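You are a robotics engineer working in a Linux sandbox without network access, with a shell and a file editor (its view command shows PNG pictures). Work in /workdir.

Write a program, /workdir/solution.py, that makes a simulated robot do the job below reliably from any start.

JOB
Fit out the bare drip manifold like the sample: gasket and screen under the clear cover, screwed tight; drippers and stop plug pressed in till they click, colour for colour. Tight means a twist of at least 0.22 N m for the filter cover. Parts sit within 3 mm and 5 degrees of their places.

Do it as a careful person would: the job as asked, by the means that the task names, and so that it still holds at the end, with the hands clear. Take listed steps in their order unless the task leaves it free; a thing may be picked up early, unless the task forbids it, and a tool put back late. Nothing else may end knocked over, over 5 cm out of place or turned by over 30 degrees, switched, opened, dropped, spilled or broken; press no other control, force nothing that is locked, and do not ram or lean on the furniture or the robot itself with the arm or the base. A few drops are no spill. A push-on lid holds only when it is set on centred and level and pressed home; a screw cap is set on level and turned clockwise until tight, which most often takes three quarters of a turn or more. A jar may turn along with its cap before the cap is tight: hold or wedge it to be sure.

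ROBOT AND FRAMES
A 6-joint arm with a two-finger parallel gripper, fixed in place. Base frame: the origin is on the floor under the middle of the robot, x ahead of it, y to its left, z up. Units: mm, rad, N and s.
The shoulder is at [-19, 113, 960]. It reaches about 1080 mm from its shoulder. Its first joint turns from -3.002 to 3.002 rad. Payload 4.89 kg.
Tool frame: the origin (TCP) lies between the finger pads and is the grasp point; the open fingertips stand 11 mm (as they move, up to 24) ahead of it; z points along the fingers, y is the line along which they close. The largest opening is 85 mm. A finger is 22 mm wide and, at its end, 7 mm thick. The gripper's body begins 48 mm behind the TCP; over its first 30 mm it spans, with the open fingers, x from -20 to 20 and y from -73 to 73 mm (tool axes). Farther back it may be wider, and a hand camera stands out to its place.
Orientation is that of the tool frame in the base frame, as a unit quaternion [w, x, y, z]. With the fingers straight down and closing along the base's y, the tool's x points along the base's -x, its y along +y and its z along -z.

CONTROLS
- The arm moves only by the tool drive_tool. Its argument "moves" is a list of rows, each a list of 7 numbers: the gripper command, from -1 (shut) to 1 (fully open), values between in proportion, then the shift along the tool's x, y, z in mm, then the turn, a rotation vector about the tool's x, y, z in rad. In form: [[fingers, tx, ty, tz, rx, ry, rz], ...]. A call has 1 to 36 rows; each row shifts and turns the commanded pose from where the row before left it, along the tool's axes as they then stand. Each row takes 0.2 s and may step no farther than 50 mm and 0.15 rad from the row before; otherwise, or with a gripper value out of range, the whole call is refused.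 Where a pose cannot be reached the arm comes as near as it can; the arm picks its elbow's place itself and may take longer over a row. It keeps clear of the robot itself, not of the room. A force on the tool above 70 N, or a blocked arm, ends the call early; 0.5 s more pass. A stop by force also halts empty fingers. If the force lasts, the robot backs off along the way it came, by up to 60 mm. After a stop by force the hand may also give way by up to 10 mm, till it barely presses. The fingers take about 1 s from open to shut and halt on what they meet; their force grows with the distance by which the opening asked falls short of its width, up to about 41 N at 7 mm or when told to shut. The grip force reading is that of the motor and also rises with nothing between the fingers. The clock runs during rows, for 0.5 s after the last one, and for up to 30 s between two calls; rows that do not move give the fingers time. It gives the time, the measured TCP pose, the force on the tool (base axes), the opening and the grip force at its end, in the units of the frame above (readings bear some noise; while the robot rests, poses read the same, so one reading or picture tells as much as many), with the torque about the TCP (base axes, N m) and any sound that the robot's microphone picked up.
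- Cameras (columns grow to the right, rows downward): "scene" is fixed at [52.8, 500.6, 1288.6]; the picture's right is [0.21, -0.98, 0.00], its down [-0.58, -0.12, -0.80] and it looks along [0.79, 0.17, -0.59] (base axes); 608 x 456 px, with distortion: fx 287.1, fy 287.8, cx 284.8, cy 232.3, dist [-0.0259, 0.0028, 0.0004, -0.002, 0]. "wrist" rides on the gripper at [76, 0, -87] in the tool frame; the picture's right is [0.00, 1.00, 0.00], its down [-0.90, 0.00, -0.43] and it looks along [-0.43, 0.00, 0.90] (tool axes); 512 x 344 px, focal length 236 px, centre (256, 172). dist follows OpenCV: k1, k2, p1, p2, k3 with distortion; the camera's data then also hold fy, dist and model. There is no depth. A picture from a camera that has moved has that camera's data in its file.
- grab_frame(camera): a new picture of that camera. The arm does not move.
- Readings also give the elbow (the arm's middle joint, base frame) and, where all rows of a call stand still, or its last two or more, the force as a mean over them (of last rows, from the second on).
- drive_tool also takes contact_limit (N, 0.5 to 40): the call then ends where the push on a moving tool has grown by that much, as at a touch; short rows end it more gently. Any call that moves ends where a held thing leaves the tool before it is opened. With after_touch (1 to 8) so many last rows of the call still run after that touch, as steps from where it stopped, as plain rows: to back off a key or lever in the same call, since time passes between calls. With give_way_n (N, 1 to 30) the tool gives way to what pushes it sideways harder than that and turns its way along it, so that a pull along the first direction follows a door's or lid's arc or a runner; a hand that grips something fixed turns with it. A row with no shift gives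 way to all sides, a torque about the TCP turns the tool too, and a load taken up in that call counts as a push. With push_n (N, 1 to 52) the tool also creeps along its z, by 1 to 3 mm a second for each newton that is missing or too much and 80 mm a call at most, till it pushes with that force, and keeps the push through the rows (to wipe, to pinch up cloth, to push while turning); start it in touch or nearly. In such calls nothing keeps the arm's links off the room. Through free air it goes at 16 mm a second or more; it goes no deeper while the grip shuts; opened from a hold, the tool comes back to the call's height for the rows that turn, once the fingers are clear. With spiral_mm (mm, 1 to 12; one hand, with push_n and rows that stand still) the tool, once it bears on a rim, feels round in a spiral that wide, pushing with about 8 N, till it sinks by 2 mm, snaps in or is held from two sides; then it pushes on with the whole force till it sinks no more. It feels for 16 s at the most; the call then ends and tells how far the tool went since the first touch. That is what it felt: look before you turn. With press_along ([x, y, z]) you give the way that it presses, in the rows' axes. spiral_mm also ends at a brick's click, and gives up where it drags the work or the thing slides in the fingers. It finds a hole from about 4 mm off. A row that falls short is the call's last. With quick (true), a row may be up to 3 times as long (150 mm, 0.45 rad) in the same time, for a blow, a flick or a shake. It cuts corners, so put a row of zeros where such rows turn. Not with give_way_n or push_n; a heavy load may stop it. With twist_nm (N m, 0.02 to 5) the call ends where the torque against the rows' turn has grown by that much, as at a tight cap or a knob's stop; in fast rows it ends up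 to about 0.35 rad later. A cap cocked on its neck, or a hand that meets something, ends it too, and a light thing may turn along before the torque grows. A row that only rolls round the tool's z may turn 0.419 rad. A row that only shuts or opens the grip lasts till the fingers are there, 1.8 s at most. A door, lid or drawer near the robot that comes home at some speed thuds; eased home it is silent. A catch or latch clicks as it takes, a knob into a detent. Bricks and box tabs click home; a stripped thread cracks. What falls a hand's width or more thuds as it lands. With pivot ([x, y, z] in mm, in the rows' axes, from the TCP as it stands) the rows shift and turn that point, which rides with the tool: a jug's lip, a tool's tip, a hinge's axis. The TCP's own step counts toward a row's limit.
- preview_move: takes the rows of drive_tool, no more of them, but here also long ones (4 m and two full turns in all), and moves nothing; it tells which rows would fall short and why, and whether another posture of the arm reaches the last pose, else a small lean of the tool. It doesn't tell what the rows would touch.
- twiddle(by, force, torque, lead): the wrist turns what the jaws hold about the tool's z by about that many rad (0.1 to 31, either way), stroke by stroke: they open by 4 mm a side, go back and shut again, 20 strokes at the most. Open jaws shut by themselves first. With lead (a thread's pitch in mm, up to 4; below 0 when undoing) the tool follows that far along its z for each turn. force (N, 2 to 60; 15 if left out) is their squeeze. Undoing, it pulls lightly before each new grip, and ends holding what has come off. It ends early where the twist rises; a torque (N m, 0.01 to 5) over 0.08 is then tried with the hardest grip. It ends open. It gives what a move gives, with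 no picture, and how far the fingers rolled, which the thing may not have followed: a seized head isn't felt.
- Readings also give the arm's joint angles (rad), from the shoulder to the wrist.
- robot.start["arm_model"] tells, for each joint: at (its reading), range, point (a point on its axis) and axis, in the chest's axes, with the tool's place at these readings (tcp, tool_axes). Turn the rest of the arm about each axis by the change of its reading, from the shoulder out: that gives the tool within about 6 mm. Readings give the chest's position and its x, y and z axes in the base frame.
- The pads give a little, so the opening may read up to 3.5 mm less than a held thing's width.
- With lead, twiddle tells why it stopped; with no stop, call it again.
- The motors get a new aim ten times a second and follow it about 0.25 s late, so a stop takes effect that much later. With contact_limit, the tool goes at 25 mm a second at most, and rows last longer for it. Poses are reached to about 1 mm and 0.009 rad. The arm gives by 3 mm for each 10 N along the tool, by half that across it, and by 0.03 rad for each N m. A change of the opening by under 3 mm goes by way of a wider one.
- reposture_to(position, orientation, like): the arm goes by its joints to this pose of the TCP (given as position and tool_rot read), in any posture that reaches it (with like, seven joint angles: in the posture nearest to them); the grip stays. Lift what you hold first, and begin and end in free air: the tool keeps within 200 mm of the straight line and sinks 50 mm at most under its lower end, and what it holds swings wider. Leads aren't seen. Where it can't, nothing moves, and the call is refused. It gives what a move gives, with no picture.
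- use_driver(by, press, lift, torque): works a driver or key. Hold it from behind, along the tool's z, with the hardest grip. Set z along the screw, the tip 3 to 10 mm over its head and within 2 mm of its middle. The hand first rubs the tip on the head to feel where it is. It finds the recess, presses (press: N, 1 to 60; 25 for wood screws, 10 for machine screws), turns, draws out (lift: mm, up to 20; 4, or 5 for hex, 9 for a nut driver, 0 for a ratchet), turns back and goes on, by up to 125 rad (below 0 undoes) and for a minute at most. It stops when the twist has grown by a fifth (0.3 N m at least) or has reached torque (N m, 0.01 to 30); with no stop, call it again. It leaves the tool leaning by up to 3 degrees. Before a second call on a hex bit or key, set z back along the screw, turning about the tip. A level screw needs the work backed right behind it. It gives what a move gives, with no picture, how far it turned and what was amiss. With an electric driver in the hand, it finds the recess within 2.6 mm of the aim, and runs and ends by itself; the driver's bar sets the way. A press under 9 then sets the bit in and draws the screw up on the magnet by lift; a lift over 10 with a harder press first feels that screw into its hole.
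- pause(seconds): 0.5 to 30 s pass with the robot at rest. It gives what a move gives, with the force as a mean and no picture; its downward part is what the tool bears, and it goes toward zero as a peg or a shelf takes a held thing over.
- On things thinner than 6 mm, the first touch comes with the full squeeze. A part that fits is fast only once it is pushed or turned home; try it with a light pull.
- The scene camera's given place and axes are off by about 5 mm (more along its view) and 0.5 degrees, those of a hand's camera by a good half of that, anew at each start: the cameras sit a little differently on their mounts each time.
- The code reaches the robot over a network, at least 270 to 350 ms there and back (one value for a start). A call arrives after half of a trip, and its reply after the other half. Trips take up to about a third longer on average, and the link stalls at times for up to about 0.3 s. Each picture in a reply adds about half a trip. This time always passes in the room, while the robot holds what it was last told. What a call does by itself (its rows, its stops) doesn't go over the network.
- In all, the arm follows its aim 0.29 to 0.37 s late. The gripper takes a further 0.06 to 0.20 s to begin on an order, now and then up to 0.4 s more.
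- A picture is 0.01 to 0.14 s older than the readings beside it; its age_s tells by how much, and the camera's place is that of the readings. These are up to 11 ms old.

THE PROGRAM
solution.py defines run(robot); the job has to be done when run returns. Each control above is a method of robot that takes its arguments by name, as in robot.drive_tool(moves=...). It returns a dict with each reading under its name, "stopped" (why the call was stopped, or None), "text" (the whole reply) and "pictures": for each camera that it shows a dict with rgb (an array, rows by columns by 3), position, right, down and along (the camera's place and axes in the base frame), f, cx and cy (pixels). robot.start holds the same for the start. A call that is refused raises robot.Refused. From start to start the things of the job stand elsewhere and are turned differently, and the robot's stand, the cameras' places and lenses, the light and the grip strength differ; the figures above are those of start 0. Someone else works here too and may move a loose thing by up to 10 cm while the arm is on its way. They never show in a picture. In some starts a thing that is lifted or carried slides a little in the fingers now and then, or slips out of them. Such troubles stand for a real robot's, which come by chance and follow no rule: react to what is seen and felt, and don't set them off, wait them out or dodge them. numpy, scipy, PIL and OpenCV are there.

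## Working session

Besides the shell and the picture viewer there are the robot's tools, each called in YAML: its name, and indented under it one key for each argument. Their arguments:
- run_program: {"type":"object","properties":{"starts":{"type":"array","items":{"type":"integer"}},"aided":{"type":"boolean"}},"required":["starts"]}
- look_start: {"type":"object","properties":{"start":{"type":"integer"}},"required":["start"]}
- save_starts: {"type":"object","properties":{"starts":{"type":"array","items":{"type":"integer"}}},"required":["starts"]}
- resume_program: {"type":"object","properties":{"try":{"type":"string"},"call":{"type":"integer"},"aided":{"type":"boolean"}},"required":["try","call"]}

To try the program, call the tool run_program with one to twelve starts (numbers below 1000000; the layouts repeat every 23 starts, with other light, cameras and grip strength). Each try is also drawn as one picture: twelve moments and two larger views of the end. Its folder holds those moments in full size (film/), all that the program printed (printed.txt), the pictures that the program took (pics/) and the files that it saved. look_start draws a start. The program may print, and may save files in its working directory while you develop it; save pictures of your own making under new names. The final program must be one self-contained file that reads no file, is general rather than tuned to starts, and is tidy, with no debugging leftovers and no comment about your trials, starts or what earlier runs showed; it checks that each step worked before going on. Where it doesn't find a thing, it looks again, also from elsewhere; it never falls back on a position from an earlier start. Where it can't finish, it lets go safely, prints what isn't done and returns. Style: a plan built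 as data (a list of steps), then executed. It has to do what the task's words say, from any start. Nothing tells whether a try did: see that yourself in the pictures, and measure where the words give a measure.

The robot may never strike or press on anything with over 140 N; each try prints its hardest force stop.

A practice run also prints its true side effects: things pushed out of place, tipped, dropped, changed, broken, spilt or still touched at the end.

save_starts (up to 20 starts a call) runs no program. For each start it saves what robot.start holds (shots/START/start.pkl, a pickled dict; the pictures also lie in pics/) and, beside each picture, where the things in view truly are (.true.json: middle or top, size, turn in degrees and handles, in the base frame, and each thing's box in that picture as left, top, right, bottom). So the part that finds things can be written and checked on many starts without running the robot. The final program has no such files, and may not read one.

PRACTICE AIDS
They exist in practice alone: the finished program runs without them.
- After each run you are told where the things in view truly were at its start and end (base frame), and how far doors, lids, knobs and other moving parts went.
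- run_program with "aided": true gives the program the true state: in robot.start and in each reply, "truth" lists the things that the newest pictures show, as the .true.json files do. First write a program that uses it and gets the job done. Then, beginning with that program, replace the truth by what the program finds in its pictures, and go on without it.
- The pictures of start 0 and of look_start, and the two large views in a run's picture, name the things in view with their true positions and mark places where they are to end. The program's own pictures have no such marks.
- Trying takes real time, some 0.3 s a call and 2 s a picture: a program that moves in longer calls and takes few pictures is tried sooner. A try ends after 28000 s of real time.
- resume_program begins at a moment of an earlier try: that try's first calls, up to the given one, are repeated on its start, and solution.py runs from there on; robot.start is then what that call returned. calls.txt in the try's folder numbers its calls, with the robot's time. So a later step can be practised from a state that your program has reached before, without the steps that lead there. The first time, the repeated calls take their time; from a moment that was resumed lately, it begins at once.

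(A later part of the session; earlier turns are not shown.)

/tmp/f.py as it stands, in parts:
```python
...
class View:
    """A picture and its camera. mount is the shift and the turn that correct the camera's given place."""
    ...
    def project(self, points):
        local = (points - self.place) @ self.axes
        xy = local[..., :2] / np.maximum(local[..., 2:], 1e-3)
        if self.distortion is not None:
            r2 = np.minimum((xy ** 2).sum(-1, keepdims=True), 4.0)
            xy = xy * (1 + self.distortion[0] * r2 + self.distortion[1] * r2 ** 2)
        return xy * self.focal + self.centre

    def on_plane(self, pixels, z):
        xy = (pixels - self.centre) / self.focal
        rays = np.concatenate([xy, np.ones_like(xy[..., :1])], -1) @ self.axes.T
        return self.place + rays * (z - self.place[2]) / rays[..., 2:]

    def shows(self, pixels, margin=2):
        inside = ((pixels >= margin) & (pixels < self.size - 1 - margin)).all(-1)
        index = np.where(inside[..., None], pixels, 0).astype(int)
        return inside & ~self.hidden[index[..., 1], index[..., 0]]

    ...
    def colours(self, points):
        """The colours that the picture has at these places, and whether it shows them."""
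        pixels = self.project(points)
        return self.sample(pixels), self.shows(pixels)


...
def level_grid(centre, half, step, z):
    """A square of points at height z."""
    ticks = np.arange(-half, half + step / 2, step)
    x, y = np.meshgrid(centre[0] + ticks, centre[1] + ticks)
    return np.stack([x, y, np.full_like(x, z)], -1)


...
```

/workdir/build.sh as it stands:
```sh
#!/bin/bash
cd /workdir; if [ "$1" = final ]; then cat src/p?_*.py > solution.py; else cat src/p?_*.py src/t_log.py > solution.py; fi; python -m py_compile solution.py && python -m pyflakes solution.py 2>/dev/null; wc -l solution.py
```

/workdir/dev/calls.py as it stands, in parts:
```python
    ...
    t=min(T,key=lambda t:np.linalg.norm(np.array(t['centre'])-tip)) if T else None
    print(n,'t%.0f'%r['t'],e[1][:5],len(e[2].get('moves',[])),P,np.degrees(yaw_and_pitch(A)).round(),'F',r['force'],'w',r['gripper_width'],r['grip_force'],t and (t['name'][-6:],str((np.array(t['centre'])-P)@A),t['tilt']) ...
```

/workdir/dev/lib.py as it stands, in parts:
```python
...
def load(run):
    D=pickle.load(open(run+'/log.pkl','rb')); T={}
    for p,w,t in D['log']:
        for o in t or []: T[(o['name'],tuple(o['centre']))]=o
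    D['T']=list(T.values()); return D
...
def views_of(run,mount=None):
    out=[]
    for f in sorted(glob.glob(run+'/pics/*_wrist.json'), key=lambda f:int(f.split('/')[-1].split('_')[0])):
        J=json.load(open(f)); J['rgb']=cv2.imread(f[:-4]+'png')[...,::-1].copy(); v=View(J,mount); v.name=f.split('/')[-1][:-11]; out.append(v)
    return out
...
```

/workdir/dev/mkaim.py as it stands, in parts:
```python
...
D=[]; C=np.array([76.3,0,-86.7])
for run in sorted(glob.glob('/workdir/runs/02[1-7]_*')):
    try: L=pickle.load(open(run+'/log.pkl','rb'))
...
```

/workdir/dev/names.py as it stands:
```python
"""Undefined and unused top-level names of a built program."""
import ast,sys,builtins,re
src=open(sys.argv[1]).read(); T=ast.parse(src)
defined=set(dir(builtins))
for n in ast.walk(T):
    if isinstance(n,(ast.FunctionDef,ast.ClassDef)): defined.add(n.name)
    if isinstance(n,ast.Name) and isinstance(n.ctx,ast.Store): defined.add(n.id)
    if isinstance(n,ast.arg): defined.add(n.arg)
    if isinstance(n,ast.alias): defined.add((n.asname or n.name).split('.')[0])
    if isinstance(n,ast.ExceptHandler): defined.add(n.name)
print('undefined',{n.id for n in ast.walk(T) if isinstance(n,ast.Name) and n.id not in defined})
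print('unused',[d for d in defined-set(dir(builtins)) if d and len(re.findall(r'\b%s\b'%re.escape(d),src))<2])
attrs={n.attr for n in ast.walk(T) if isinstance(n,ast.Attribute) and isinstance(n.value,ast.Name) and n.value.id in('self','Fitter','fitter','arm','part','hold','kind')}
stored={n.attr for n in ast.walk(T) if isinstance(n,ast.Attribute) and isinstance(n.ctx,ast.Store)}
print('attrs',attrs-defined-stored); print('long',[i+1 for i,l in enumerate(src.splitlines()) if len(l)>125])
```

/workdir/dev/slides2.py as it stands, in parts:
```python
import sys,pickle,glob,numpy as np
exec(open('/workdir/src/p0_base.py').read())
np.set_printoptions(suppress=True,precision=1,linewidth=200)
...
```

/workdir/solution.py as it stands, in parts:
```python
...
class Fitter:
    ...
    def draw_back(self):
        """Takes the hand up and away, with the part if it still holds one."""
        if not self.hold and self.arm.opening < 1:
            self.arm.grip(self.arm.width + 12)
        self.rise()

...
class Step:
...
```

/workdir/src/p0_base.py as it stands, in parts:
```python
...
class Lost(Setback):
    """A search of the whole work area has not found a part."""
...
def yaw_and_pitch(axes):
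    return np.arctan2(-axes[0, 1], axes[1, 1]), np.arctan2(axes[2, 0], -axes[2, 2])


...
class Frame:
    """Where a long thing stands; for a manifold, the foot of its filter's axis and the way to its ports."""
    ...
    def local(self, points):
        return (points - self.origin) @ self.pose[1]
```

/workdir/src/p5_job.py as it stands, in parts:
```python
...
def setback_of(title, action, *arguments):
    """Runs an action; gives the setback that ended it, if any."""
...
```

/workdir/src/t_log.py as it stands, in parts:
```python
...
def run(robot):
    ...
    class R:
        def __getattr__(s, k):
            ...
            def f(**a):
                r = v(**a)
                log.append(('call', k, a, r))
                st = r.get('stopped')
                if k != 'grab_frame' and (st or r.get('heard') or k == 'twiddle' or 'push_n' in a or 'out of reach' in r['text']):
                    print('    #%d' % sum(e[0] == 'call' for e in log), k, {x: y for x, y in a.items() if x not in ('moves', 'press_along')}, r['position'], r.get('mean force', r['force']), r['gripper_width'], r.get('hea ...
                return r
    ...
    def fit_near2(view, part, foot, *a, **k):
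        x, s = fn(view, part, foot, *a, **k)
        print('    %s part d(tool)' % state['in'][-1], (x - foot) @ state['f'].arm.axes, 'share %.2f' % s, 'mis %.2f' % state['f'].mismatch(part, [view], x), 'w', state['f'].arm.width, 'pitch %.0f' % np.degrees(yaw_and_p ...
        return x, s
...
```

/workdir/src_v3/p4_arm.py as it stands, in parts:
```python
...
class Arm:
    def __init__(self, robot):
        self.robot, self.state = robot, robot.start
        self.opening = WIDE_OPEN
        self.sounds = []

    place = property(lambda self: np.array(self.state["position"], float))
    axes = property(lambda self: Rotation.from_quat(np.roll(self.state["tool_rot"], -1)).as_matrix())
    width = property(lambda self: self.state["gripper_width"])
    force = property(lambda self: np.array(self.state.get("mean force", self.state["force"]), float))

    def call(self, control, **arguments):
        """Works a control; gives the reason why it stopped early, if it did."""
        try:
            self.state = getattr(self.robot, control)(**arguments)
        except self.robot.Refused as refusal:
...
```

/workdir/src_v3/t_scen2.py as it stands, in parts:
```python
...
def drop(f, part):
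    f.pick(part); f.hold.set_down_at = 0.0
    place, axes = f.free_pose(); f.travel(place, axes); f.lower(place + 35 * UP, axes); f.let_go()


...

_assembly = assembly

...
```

```bash
cd /workdir; cat > dev/ends.py <<'EOF'
"""Montage of the last look of each try, laid flat so that both manifolds lie side by side."""
import sys,glob,json,cv2,numpy as np
exec(''.join(open(f).read() for f in sorted(glob.glob('/workdir/src/p[01]_*.py'))))
tiles=[]
for run in sorted(glob.glob('/workdir/runs/'+sys.argv[1])):
    F=sorted(glob.glob(run+'/pics/*_wrist.json'),key=lambda f:int(f.split('/')[-1].split('_')[0]))[-3:]
    best=None
    for f in F:
        J=json.load(open(f)); J['rgb']=cv2.imread(f[:-4]+'png'); v=View(J,None,28)
        c=v.on_plane(v.centre+[0,-48],790); g=level_grid(c,170,0.85,790)[::-1]
        im,sh=v.colours(g); hsv=cv2.cvtColor(np.uint8(im),cv2.COLOR_BGR2HSV)
        n=((hsv[...,1]>110)&((hsv[...,0]<4)|(hsv[...,0]>30))&(hsv[...,2]>70)&sh).sum()
        if best is None or n>best[0]: best=n,np.uint8(im*v.shows(v.project(g))[...,None])
    t=np.ascontiguousarray(best[1][:400,:400]); cv2.putText(t,run.split('_start')[-1],(5,20),0,.7,(255,255,255),2); tiles.append(t)
while len(tiles)%4: tiles.append(tiles[0]*0)
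cv2.imwrite('/workdir/v/ends.png',np.vstack([np.hstack(tiles[i:i+4]) for i in range(0,len(tiles),4)]))
EOF
python dev/ends.py '029_*'
```

```text
(no output)
```

View /workdir/v/ends.png

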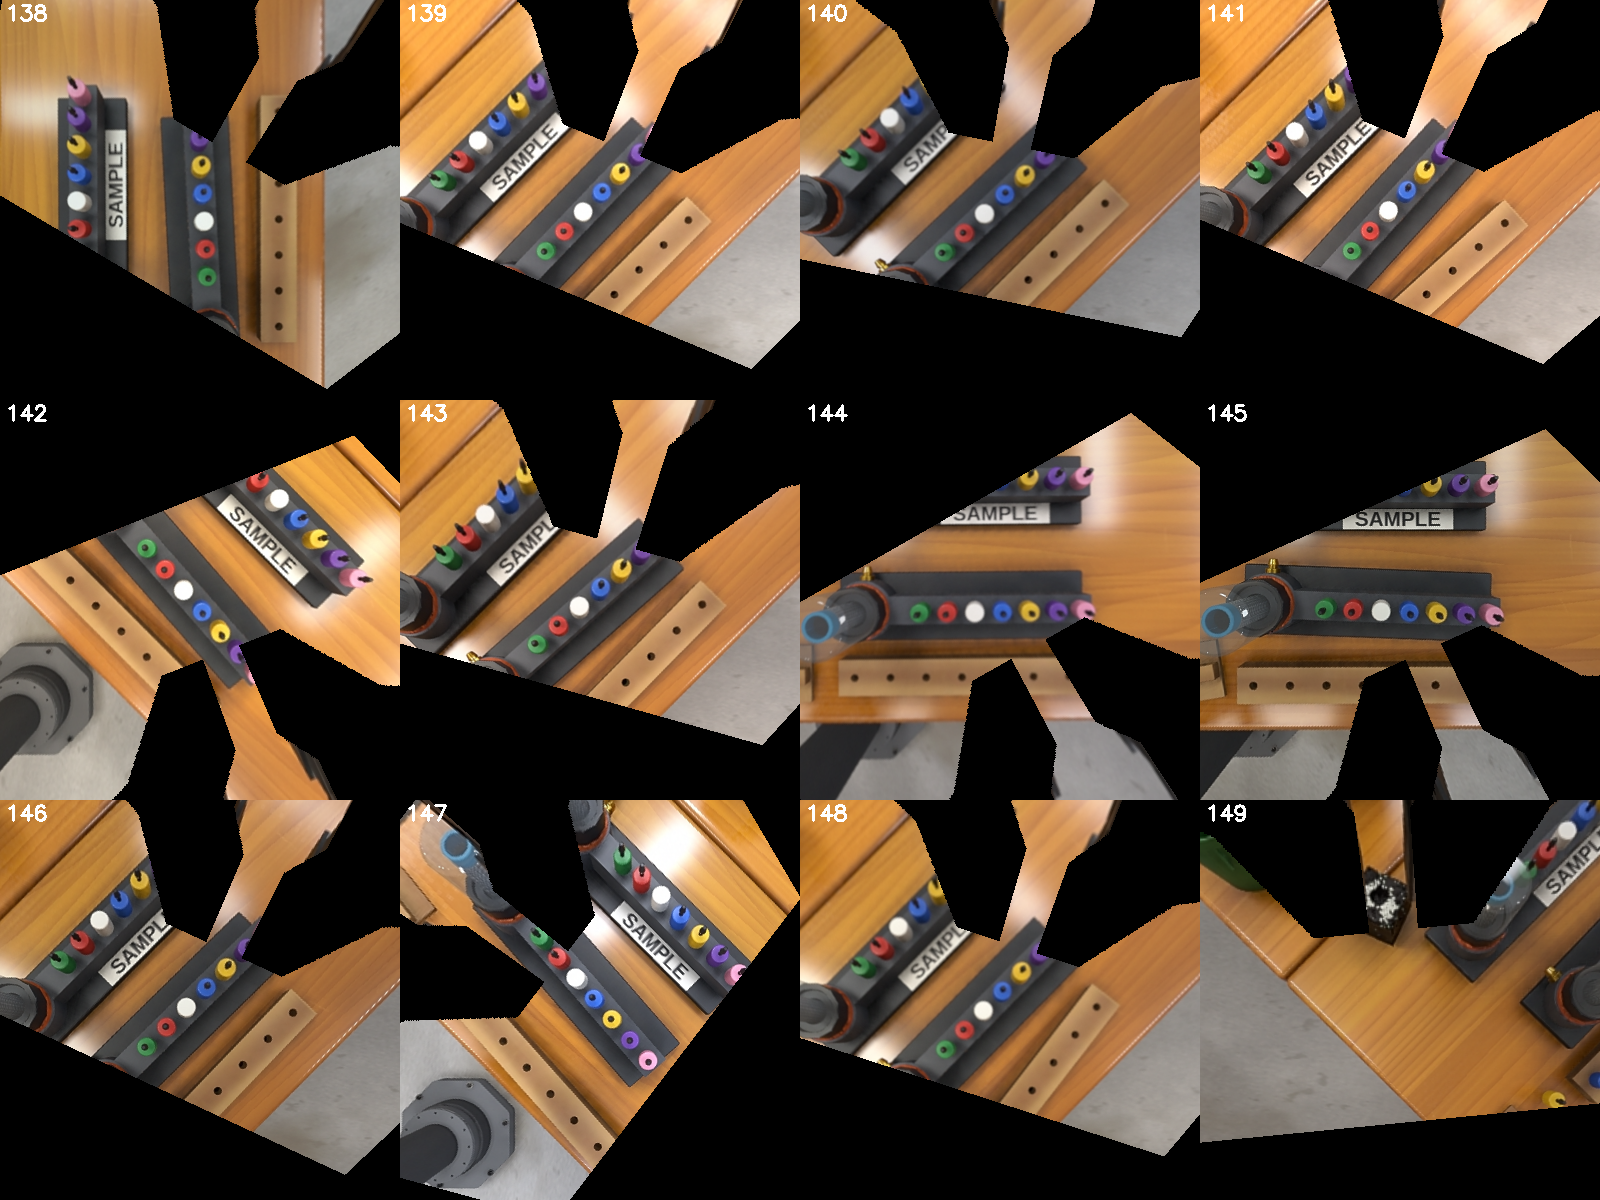

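```bash
cd /workdir; ./build.sh; python - <<'EOF'
import pickle,glob,numpy as np
C=[]
for r in sorted(glob.glob('runs/029_*'))[:6]:
    L=pickle.load(open(r+'/log.pkl','rb')); e=[e for e in L if e[0]=='call'][0][3]
    C.append(e['chest position'])
print(C)
EOF
```

```text
1713 solution.py
[[-0.0, 0.0, 959.9], [-0.0, 0.1, 960.0], [0.1, 0.1, 960.1], [-0.2, -0.1, 959.9], [-0.1, 0.1, 960.1], [0.1, -0.1, 959.8]]
```

run_program:
  starts: [149]
  aided: true

```text
start 149: the program ran to its end; ended at 785 s after 339 calls; force stops 0; side effects: none; picture: runs/030_start149/film.png
truly, at the start (base frame, mm): bare drip manifold middle [158.0, 837.0, 764.0], turned 45.0 degrees; gasket middle [39.0, 621.0, 754.0], turned -46.0 degrees; filter screen middle [139.0, 649.0, 769.0], turned -60.0 degrees; filter cover middle [-94.0, 743.0, 770.0], turned -45.0 degrees; dripper middle [230.0, 741.0, 758.0], turned -49.0 degrees; dripper middle [316.0, 858.0, 758.0], turned 136.0 degrees; stop plug middle [247.0, 817.0, 756.0], turned -45.0 degrees; dripper middle [120.0, 689.0, 762.0], turned -45.0 degrees; dripper middle [76.0, 671.0, 758.0], turned -51.0 degrees; dripper middle [221.0, 791.0, 762.0], turned -45.0 degrees; dripper middle [145.0, 715.0, 762.0], turned -45.0 degrees; gasket rest middle [39.0, 621.0, 746.0], turned 44.0 degrees; dripper holder middle [196.0, 766.0, 747.0], turned 45.0 degrees; sample drip manifold middle [60.0, 902.0, 789.0], turned 45.0 degrees; mouldy soil block middle [-92.0, 856.0, 761.0], turned -25.0 degrees
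truly, at the end (base frame, mm): bare drip manifold middle [157.0, 836.0, 764.0], turned 46.0 degrees; gasket middle [97.0, 768.0, 776.0], turned -46.0 degrees; filter screen middle [96.0, 768.0, 803.0], turned -100.0 degrees; filter cover middle [96.0, 769.0, 808.0], turned -66.0 degrees; dripper middle [136.0, 809.0, 782.0], turned 41.0 degrees; dripper middle [152.0, 826.0, 782.0], turned 148.0 degrees; stop plug middle [169.0, 844.0, 776.0], turned -63.0 degrees; dripper middle [186.0, 861.0, 782.0], turned -74.0 degrees; dripper middle [202.0, 878.0, 782.0], turned -45.0 degrees; dripper middle [219.0, 895.0, 782.0], turned 135.0 degrees; dripper middle [236.0, 912.0, 782.0], turned -69.0 degrees; sample drip manifold middle [60.0, 902.0, 789.0], turned 45.0 degrees; dripper holder middle [195.0, 766.0, 747.0], turned 45.0 degrees; mouldy soil block middle [-92.0, 856.0, 761.0], turned -25.0 degrees; gasket rest middle [39.0, 621.0, 746.0], turned 44.0 degrees; seed dish middle [-21.0, 1138.0, 753.0], turned -45.0 degrees
the manifold is fitted out
t 784.8 pics 60 cpu 72
```

```bash
cd /workdir; python - <<'EOF'
s=open('src/t_scen2.py').read(); s=s[:s.index('_assembly = assembly')]
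s+='''
_assembly, _search, _vain = assembly, Fitter.search, {}


def hidden_search(f, part):
    if _vain.get(part, 0) > 0:
        _vain[part] -= 1
        raise Lost(f"the {part.name} is nowhere to be seen (TRICK)")
    _search(f, part)


Fitter.search = hidden_search


def hide(f, part):
    drop(f, part); _vain[part] = 4


def assembly(parts):
    tricks = dict(zip(parts, (None, drop, None, None, hide, None, half_in, None, None, lay)))
    plan = []
    for step in _assembly(parts):
        if step.title.startswith('fit') and tricks[step.arguments[0]]:
            trick = tricks[step.arguments[0]]
            plan.append(Step('trick', lambda f, p, trick=trick: (print('  TRICK', trick.__name__), setback_of('trick', trick, f, p) and f.draw_back()), step.arguments, attempts=1))
        plan.append(step)
    return plan
'''
open('src/t_scen4.py','w').write(s)
EOF
cat src/p?_*.py src/t_scen4.py src/t_log.py > solution.py; python -m py_compile solution.py; python dev/names.py solution.py
```

```text
undefined set()
unused ['_eye', 'on_table', 'against_holder', 'misplace', '__getattr__', 'invert']
attrs set()
long [1656, 1685, 1736, 1757, 1758, 1766, 1770, 1772, 1777, 1790, 1795, 1802]
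```

run_program:
  starts: [149,144,147,63]
  aided: true

```text
start 149: the program ran to its end; ended at 1431 s after 602 calls; force stops 0; side effects: none; picture: runs/031_start149/film.png
truly, at the start (base frame, mm): bare drip manifold middle [158.0, 837.0, 764.0], turned 45.0 degrees; gasket middle [39.0, 621.0, 754.0], turned -46.0 degrees; filter screen middle [139.0, 649.0, 769.0], turned -60.0 degrees; filter cover middle [-94.0, 743.0, 770.0], turned -45.0 degrees; dripper middle [230.0, 741.0, 758.0], turned -49.0 degrees; dripper middle [316.0, 858.0, 758.0], turned 136.0 degrees; stop plug middle [247.0, 817.0, 756.0], turned -45.0 degrees; dripper middle [120.0, 689.0, 762.0], turned -45.0 degrees; dripper middle [76.0, 671.0, 758.0], turned -51.0 degrees; dripper middle [221.0, 791.0, 762.0], turned -45.0 degrees; dripper middle [145.0, 715.0, 762.0], turned -45.0 degrees; gasket rest middle [39.0, 621.0, 746.0], turned 44.0 degrees; dripper holder middle [196.0, 766.0, 747.0], turned 45.0 degrees; sample drip manifold middle [60.0, 902.0, 789.0], turned 45.0 degrees; mouldy soil block middle [-92.0, 856.0, 761.0], turned -25.0 degrees
truly, at the end (base frame, mm): bare drip manifold middle [157.0, 836.0, 764.0], turned 46.0 degrees; gasket middle [96.0, 770.0, 776.0], turned -45.0 degrees; filter screen middle [96.0, 769.0, 803.0], turned 125.0 degrees; filter cover middle [97.0, 769.0, 808.0], turned -65.0 degrees; dripper middle [136.0, 809.0, 782.0], turned 40.0 degrees; dripper middle [152.0, 827.0, 782.0], turned 149.0 degrees; stop plug middle [169.0, 844.0, 776.0], turned 11.0 degrees; dripper middle [186.0, 861.0, 782.0], turned -72.0 degrees; dripper middle [202.0, 879.0, 782.0], turned -39.0 degrees; dripper middle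 [219.0, 896.0, 782.0], turned 119.0 degrees; dripper middle [236.0, 913.0, 782.0], turned -69.0 degrees; sample drip manifold middle [60.0, 902.0, 789.0], turned 45.0 degrees; dripper holder middle [196.0, 766.0, 747.0], turned 45.0 degrees; mouldy soil block middle [-92.0, 856.0, 761.0], turned -25.0 degrees; gasket rest middle [39.0, 621.0, 746.0], turned 44.0 degrees; seed dish middle [-21.0, 1138.0, 753.0], turned -45.0 degrees
setback: fit the dripper of port 6: the dripper of port 6 is nowhere to be seen (TRICK)
setback: fit the dripper of port 6: the dripper of port 6 is nowhere to be seen (TRICK)
setback: fit the dripper of port 6: the dripper of port 6 is nowhere to be seen (TRICK)
setback: fit the stop plug: the arm was stopped in row 19: the force on the tool changed by as much as was asked; the commanded pose now lies on the row's line, as far along as the tool got
setback: inspect the ports: the dripper of port 6 is nowhere to be seen (TRICK)
the manifold is fitted out
t 1431.3 pics 114 cpu 154

start 144: the program ran to its end; ended at 2167 s after 915 calls; force stops 0; side effects: drip green on the floor; picture: runs/031_start144/film.png
truly, at the start (base frame, mm): bare drip manifold middle [432.0, 530.0, 764.0], turned 0.0 degrees; gasket middle [241.0, 453.0, 754.0], turned -91.0 degrees; filter screen middle [206.0, 760.0, 769.0], turned -136.0 degrees; filter cover middle [219.0, 620.0, 770.0], turned 60.0 degrees; dripper middle [277.0, 601.0, 758.0], turned -172.0 degrees; dripper middle [601.0, 441.0, 758.0], turned 53.0 degrees; stop plug middle [502.0, 453.0, 756.0], turned -90.0 degrees; dripper middle [322.0, 453.0, 762.0], turned -90.0 degrees; dripper middle [607.0, 558.0, 758.0], turned 119.0 degrees; dripper middle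 [351.0, 411.0, 758.0], turned -3.0 degrees; dripper middle [274.0, 555.0, 758.0], turned -167.0 degrees; gasket rest middle [241.0, 453.0, 746.0], turned -1.0 degrees; mouldy soil block middle [290.0, 720.0, 761.0], turned -70.0 degrees
truly, at the end (base frame, mm): bare drip manifold middle [429.0, 522.0, 764.0], turned -4.0 degrees; gasket middle [340.0, 526.0, 776.0], turned -95.0 degrees; filter screen middle [340.0, 525.0, 803.0], turned -157.0 degrees; filter cover middle [339.0, 526.0, 808.0], turned 48.0 degrees; dripper middle [419.0, 520.0, 782.0], turned 51.0 degrees; stop plug middle [443.0, 518.0, 776.0], turned -14.0 degrees; dripper middle [467.0, 516.0, 782.0], turned -141.0 degrees; dripper middle [491.0, 514.0, 782.0], turned 114.0 degrees; dripper middle [515.0, 512.0, 782.0], turned -68.0 degrees; dripper middle [539.0, 511.0, 782.0], turned -154.0 degrees; mouldy soil block middle [290.0, 720.0, 761.0], turned -70.0 degrees; plastic plant pot middle [240.0, 860.0, 785.0], turned -90.0 degrees; sample drip manifold middle [430.0, 645.0, 789.0], turned 0.0 degrees; vermiculite cup middle [380.0, 850.0, 783.0], turned -90.0 degrees; gasket rest middle [241.0, 453.0, 746.0], turned -1.0 degrees; dripper holder middle [430.0, 453.0, 747.0], turned 0.0 degrees
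setback: fit the dripper of port 6: the dripper of port 6 is nowhere to be seen (TRICK)
setback: fit the dripper of port 6: the dripper of port 6 is nowhere to be seen (TRICK)
setback: fit the dripper of port 6: the dripper of port 6 is nowhere to be seen (TRICK)
setback: fit the dripper of port 1: the dripper of port 1 has left the hand
setback: fit the dripper of port 1: the dripper of port 1 is nowhere to be seen
setback: fit the dripper of port 1: the dripper of port 1 is nowhere to be seen
setback: fit the dripper of port 1: the dripper of port 1 is nowhere to be seen
setback: inspect the ports: the dripper of port 6 is nowhere to be seen (TRICK)
setback: inspect the ports: the dripper of port 1 is nowhere to be seen
setback: inspect the ports: the dripper of port 1 is nowhere to be seen
not done: fit the dripper of port 6; fit the dripper of port 1; inspect the ports
t 2167.1 pics 236 cpu 258

start 147: the program ran to its end; ended at 1243 s after 518 calls; force stops 0; side effects: none; picture: runs/031_start147/film.png
truly, at the start (base frame, mm): bare drip manifold middle [689.0, 507.0, 764.0], turned -47.0 degrees; gasket middle [490.0, 579.0, 754.0], turned -141.0 degrees; filter screen middle [522.0, 642.0, 769.0], turned 155.0 degrees; filter cover middle [617.0, 743.0, 770.0], turned -138.0 degrees; dripper middle [636.0, 408.0, 762.0], turned -138.0 degrees; dripper middle [806.0, 315.0, 758.0], turned -10.0 degrees; stop plug middle [857.0, 283.0, 752.0], turned -21.0 degrees; dripper middle [563.0, 488.0, 762.0], turned -138.0 degrees; dripper middle [756.0, 311.0, 758.0], turned 22.0 degrees; dripper middle [638.0, 669.0, 758.0], turned -86.0 degrees; dripper middle [571.0, 604.0, 758.0], turned 94.0 degrees; gasket rest middle [490.0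, 579.0, 746.0], turned -51.0 degrees; dripper holder middle [636.0, 408.0, 747.0], turned -48.0 degrees
truly, at the end (base frame, mm): bare drip manifold middle [688.0, 507.0, 764.0], turned -46.0 degrees; gasket middle [625.0, 570.0, 776.0], turned 58.0 degrees; filter screen middle [624.0, 570.0, 803.0], turned 34.0 degrees; filter cover middle [624.0, 570.0, 808.0], turned 83.0 degrees; dripper middle [663.0, 529.0, 782.0], turned 30.0 degrees; dripper middle [679.0, 512.0, 782.0], turned 20.0 degrees; stop plug middle [696.0, 495.0, 776.0], turned 140.0 degrees; dripper middle [712.0, 477.0, 782.0], turned 77.0 degrees; dripper middle [729.0, 460.0, 782.0], turned 100.0 degrees; dripper middle [746.0, 443.0, 782.0], turned 75.0 degrees; dripper middle [762.0, 425.0, 782.0], turned -140.0 degrees; sample drip manifold middle [760.0, 576.0, 789.0], turned -45.0 degrees; dripper holder middle [636.0, 408.0, 747.0], turned -48.0 degrees; gasket rest middle [490.0, 579.0, 746.0], turned -51.0 degrees; mouldy soil block middle [714.0, 728.0, 761.0], turned -115.0 degrees; vermiculite cup middle [870.0, 757.0, 783.0], turned -135.0 degrees
setback: fit the dripper of port 6: the dripper of port 6 is nowhere to be seen (TRICK)
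setback: fit the dripper of port 6: the dripper of port 6 is nowhere to be seen (TRICK)
setback: fit the dripper of port 6: the dripper of port 6 is nowhere to be seen (TRICK)
setback: inspect the ports: the dripper of port 6 is nowhere to be seen (TRICK)
the manifold is fitted out
t 1243.3 pics 99 cpu 131

start 63: the program ran to its end; ended at 1425 s after 589 calls; force stops 0; side effects: none; picture: runs/031_start63/film.png
truly, at the start (base frame, mm): bare drip manifold middle [386.0, -585.0, 764.0], turned -86.0 degrees; gasket middle [303.0, -379.0, 754.0], turned -174.0 degrees; filter screen middle [389.0, -428.0, 769.0], turned -121.0 degrees; filter cover middle [561.0, -346.0, 770.0], turned -154.0 degrees; dripper middle [303.0, -580.0, 762.0], turned 180.0 degrees; dripper middle [283.0, -763.0, 758.0], turned 42.0 degrees; stop plug middle [328.0, -823.0, 752.0], turned 16.0 degrees; dripper middle [303.0, -472.0, 762.0], turned 180.0 degrees; dripper middle [261.0, -518.0, 758.0], turned 88.0 degrees; dripper middle [303.0, -616.0, 762.0], turned 180.0 degrees; dripper middle [303.0, -508.0, 762.0], turned 180.0 degrees; sample drip manifold middle [495.0, -580.0, 789.0], turned -90.0 degrees; gasket rest middle [303.0, -379.0, 746.0], turned -84.0 degrees; dripper holder middle [303.0, -580.0, 747.0], turned -90.0 degrees; mouldy soil block middle [570.0, -440.0, 761.0], turned -160.0 degrees; vermiculite cup middle [700.0, -530.0, 783.0], turned 180.0 degrees
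truly, at the end (base frame, mm): bare drip manifold middle [374.0, -585.0, 764.0], turned -92.0 degrees; gasket middle [374.0, -495.0, 776.0], turned 179.0 degrees; filter screen middle [374.0, -494.0, 803.0], turned -58.0 degrees; filter cover middle [375.0, -495.0, 808.0], turned 164.0 degrees; dripper middle [372.0, -551.0, 782.0], turned -6.0 degrees; dripper middle [371.0, -575.0, 782.0], turned 48.0 degrees; stop plug middle [370.0, -599.0, 776.0], turned -74.0 degrees; dripper middle [369.0, -623.0, 782.0], turned 132.0 degrees; dripper middle [368.0, -647.0, 782.0], turned -158.0 degrees; dripper middle [367.0, -671.0, 782.0], turned 79.0 degrees; dripper middle [366.0, -695.0, 782.0], turned -150.0 degrees; dripper holder middle [303.0, -580.0, 747.0], turned -90.0 degrees; sample drip manifold middle [495.0, -580.0, 789.0], turned -90.0 degrees; mouldy soil block middle [570.0, -440.0, 761.0], turned -160.0 degrees; gasket rest middle [303.0, -379.0, 746.0], turned -84.0 degrees; seed dish middle [720.0, -690.0, 753.0], turned 180.0 degrees
setback: fit the dripper of port 6: the dripper of port 6 is nowhere to be seen (TRICK)
setback: fit the dripper of port 6: the dripper of port 6 is nowhere to be seen (TRICK)
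setback: fit the dripper of port 6: the dripper of port 6 is nowhere to be seen (TRICK)
setback: fit the stop plug: the arm was stopped in row 19: the force on the tool changed by as much as was asked; the commanded pose now lies on the row's line, as far along as the tool got
setback: inspect the ports: the dripper of port 6 is nowhere to be seen (TRICK)
the manifold is fitted out
t 1425.3 pics 112 cpu 162
```

```bash
cd /workdir; cat > dev/slips.py <<'EOF'
import sys,pickle,glob,numpy as np
exec(open('/workdir/src/p0_base.py').read())
np.set_printoptions(suppress=True,precision=0,linewidth=200)
holds=0; secs=0
for run in sorted(glob.glob('/workdir/runs/0[23]*')):
    if run.split('/')[-1]<'021': continue
    try: L=pickle.load(open(run+'/log.pkl','rb'))
    except Exception: continue
    n=0; prev=None; stack=[]; t0=None; S=None; C=[e for e in L if e[0]=='call']
    for e in L:
        if e[0]=='enter': stack.append(e[1]); 
        if e[0]=='enter' and e[1]=='pick': name=e[2][0]
        if e[0]=='leave': stack.pop(); S=e[2]
        if e[0]!='call': continue
        n+=1; r=e[3]
        if 'position' not in r: continue
        shut='moves' in e[2] and e[2]['moves'][0][0]==-1
        if shut and t0 is None and r['gripper_width']>12: t0=r['t']; holds+=1; p0=np.array(r['position'])
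        if t0 is not None and shut and r['gripper_width']<prev['gripper_width']-6 and prev['grip_force']>30:
            B=Frame(*S['bare']); A=Rotation.from_quat(np.roll(r['tool_rot'],-1)).as_matrix()
            heard=' '.join(str(c[3].get('heard','')) for c in C[n-1:n+2]).strip()
            print(run.split('/')[-1],'#%d'%n,name[:18].replace('dripper of ',''),stack[-1:],'dt %.0f-%.0f'%(prev['t']-t0,r['t']-t0),'from',B.local(np.array(prev['position'])),'to',B.local(np.array(r['position'])),'rows',len(e[2]['moves']),'pitch %.0f'%np.degrees(yaw_and_pitch(A)[1]),'w',prev['gripper_width'],r['gripper_width'],heard,(r['stopped'] or '')[:30])
            secs+=r['t']-t0; t0=None
        if not shut and t0 is not None: secs+=r['t']-t0; t0=None
        prev=r
print(holds,secs)
EOF
python dev/slips.py
```

```text
024_start82 #919 stop plug ['set_down'] dt 17-21 from [323.  56. 133.] to [322.  56.  65.] rows 20 pitch 60 w 15.9 0.2  stopped in row 17: the held th
026_start109 #321 port 6 ['set_down'] dt 4-13 from [297.  58. 134.] to [300.  47. 140.] rows 27 pitch -0 w 15.7 0.2 thud stopped in row 14: the held th
026_start114 #265 port 6 ['set_down'] dt 4-13 from [345.  45. 137.] to [356.   8. 138.] rows 12 pitch -0 w 15.8 0.0 thud stopped in row 12: the held th
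026_start114 #375 port 6 ['insert'] dt 4-7 from [371.  37. 151.] to [174.   2. 150.] rows 5 pitch 5 w 15.8 0.1 thud stopped in row 5: the held thi
026_start114 #764 stop plug ['set_down'] dt 4-13 from [366.  35. 138.] to [348.  30. 144.] rows 25 pitch -6 w 15.6 0.0 thud stopped in row 22: the held th
029_start149 #190 port 6 ['pick'] dt 2-4 from [104. -74.  58.] to [105. -75. 151.] rows 7 pitch 5 w 15.4 4.8 thud, thud 
031_start144 #340 port 1 ['insert'] dt 13-15 from [ 57.  -1. 148.] to [ 57.  -2. 129.] rows 13 pitch 0 w 15.3 0.0 thud stopped in row 7: the held thi
858 23017.100000000035
```

```bash
cd /workdir; for s in 149 63; do grep -n -B5 -A3 "the arm was stopped" runs/031_start$s/trace.txt | cut -c1-200; done
```

```text
150-done: trick
151-    sightings stop plug [-21. 714. 766.] (220, 290) [-97.8 712.3 747.6] y131 t90 s0.95 | [-126.7  860.8  747.6] y242 t90 s0.63 | [-102.   852.9  747.6] y287 t90 s0.58
152-    sightings stop plug [-98. 712. 748.] (54, 200) [-97.7 712.2 747.6] y131 t90 s1.03
153-    #491 drive_tool {'contact_limit': 8} [-37.6, 719.9, 795.1] [0.5, 0.0, 2.0] 15.7   stopped in row 19: the force on the tool changed by as much as was asked; t 
154-    #492 drive_tool {'push_n': 6} [-37.4, 719.6, 794.8] [0.03, -0.03, 4.59] 15.7    
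155:setback: fit the stop plug: the arm was stopped in row 19: the force on the tool changed by as much as was asked; the commanded pose now lies on the row's line, as far along as the tool got
156-    look_at_manifold manifold d(tool) [-0.4   0.01 -0.03] dyaw -0.06 share 0.85
157-    look_at_manifold manifold d(tool) [0.65 0.46 0.04] dyaw 0.39 share 0.85
158-    #506 drive_tool {'contact_limit': 3} [-99.0, 754.0, 769.5] [0.4, 0.4, 0.6] 15.7   stopped in row 25: the force on the tool changed by as much as was asked; t 
143-done: trick
144-    sightings stop plug [ 422. -806.  768.] (220, 290) [ 364.7 -830.6  747.4] y211 t90 s1.04
145-    sightings stop plug [ 365. -831.  747.] (54, 200) [ 364.8 -831.1  747.4] y212 t90 s1.06
146-    #478 drive_tool {'contact_limit': 8} [405.7, -810.9, 794.6] [-0.1, 0.3, 2.0] 15.2   stopped in row 19: the force on the tool changed by as much as was asked; t 
147-    #479 drive_tool {'push_n': 6} [405.2, -810.6, 794.1] [0.09, 0.09, 4.32] 15.2    
148:setback: fit the stop plug: the arm was stopped in row 19: the force on the tool changed by as much as was asked; the commanded pose now lies on the row's line, as far along as the tool got
149-    look_at_manifold manifold d(tool) [0.13 0.35 0.01] dyaw 0.05 share 0.85
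150-    look_at_manifold manifold d(tool) [0.74 0.49 0.04] dyaw 0.58 share 0.83
151-    #493 drive_tool {'contact_limit': 3} [324.5, -790.1, 768.5] [0.4, -1.1, 0.9] 15.2   stopped in row 22: the force on the tool changed by as much as was asked; t 
```

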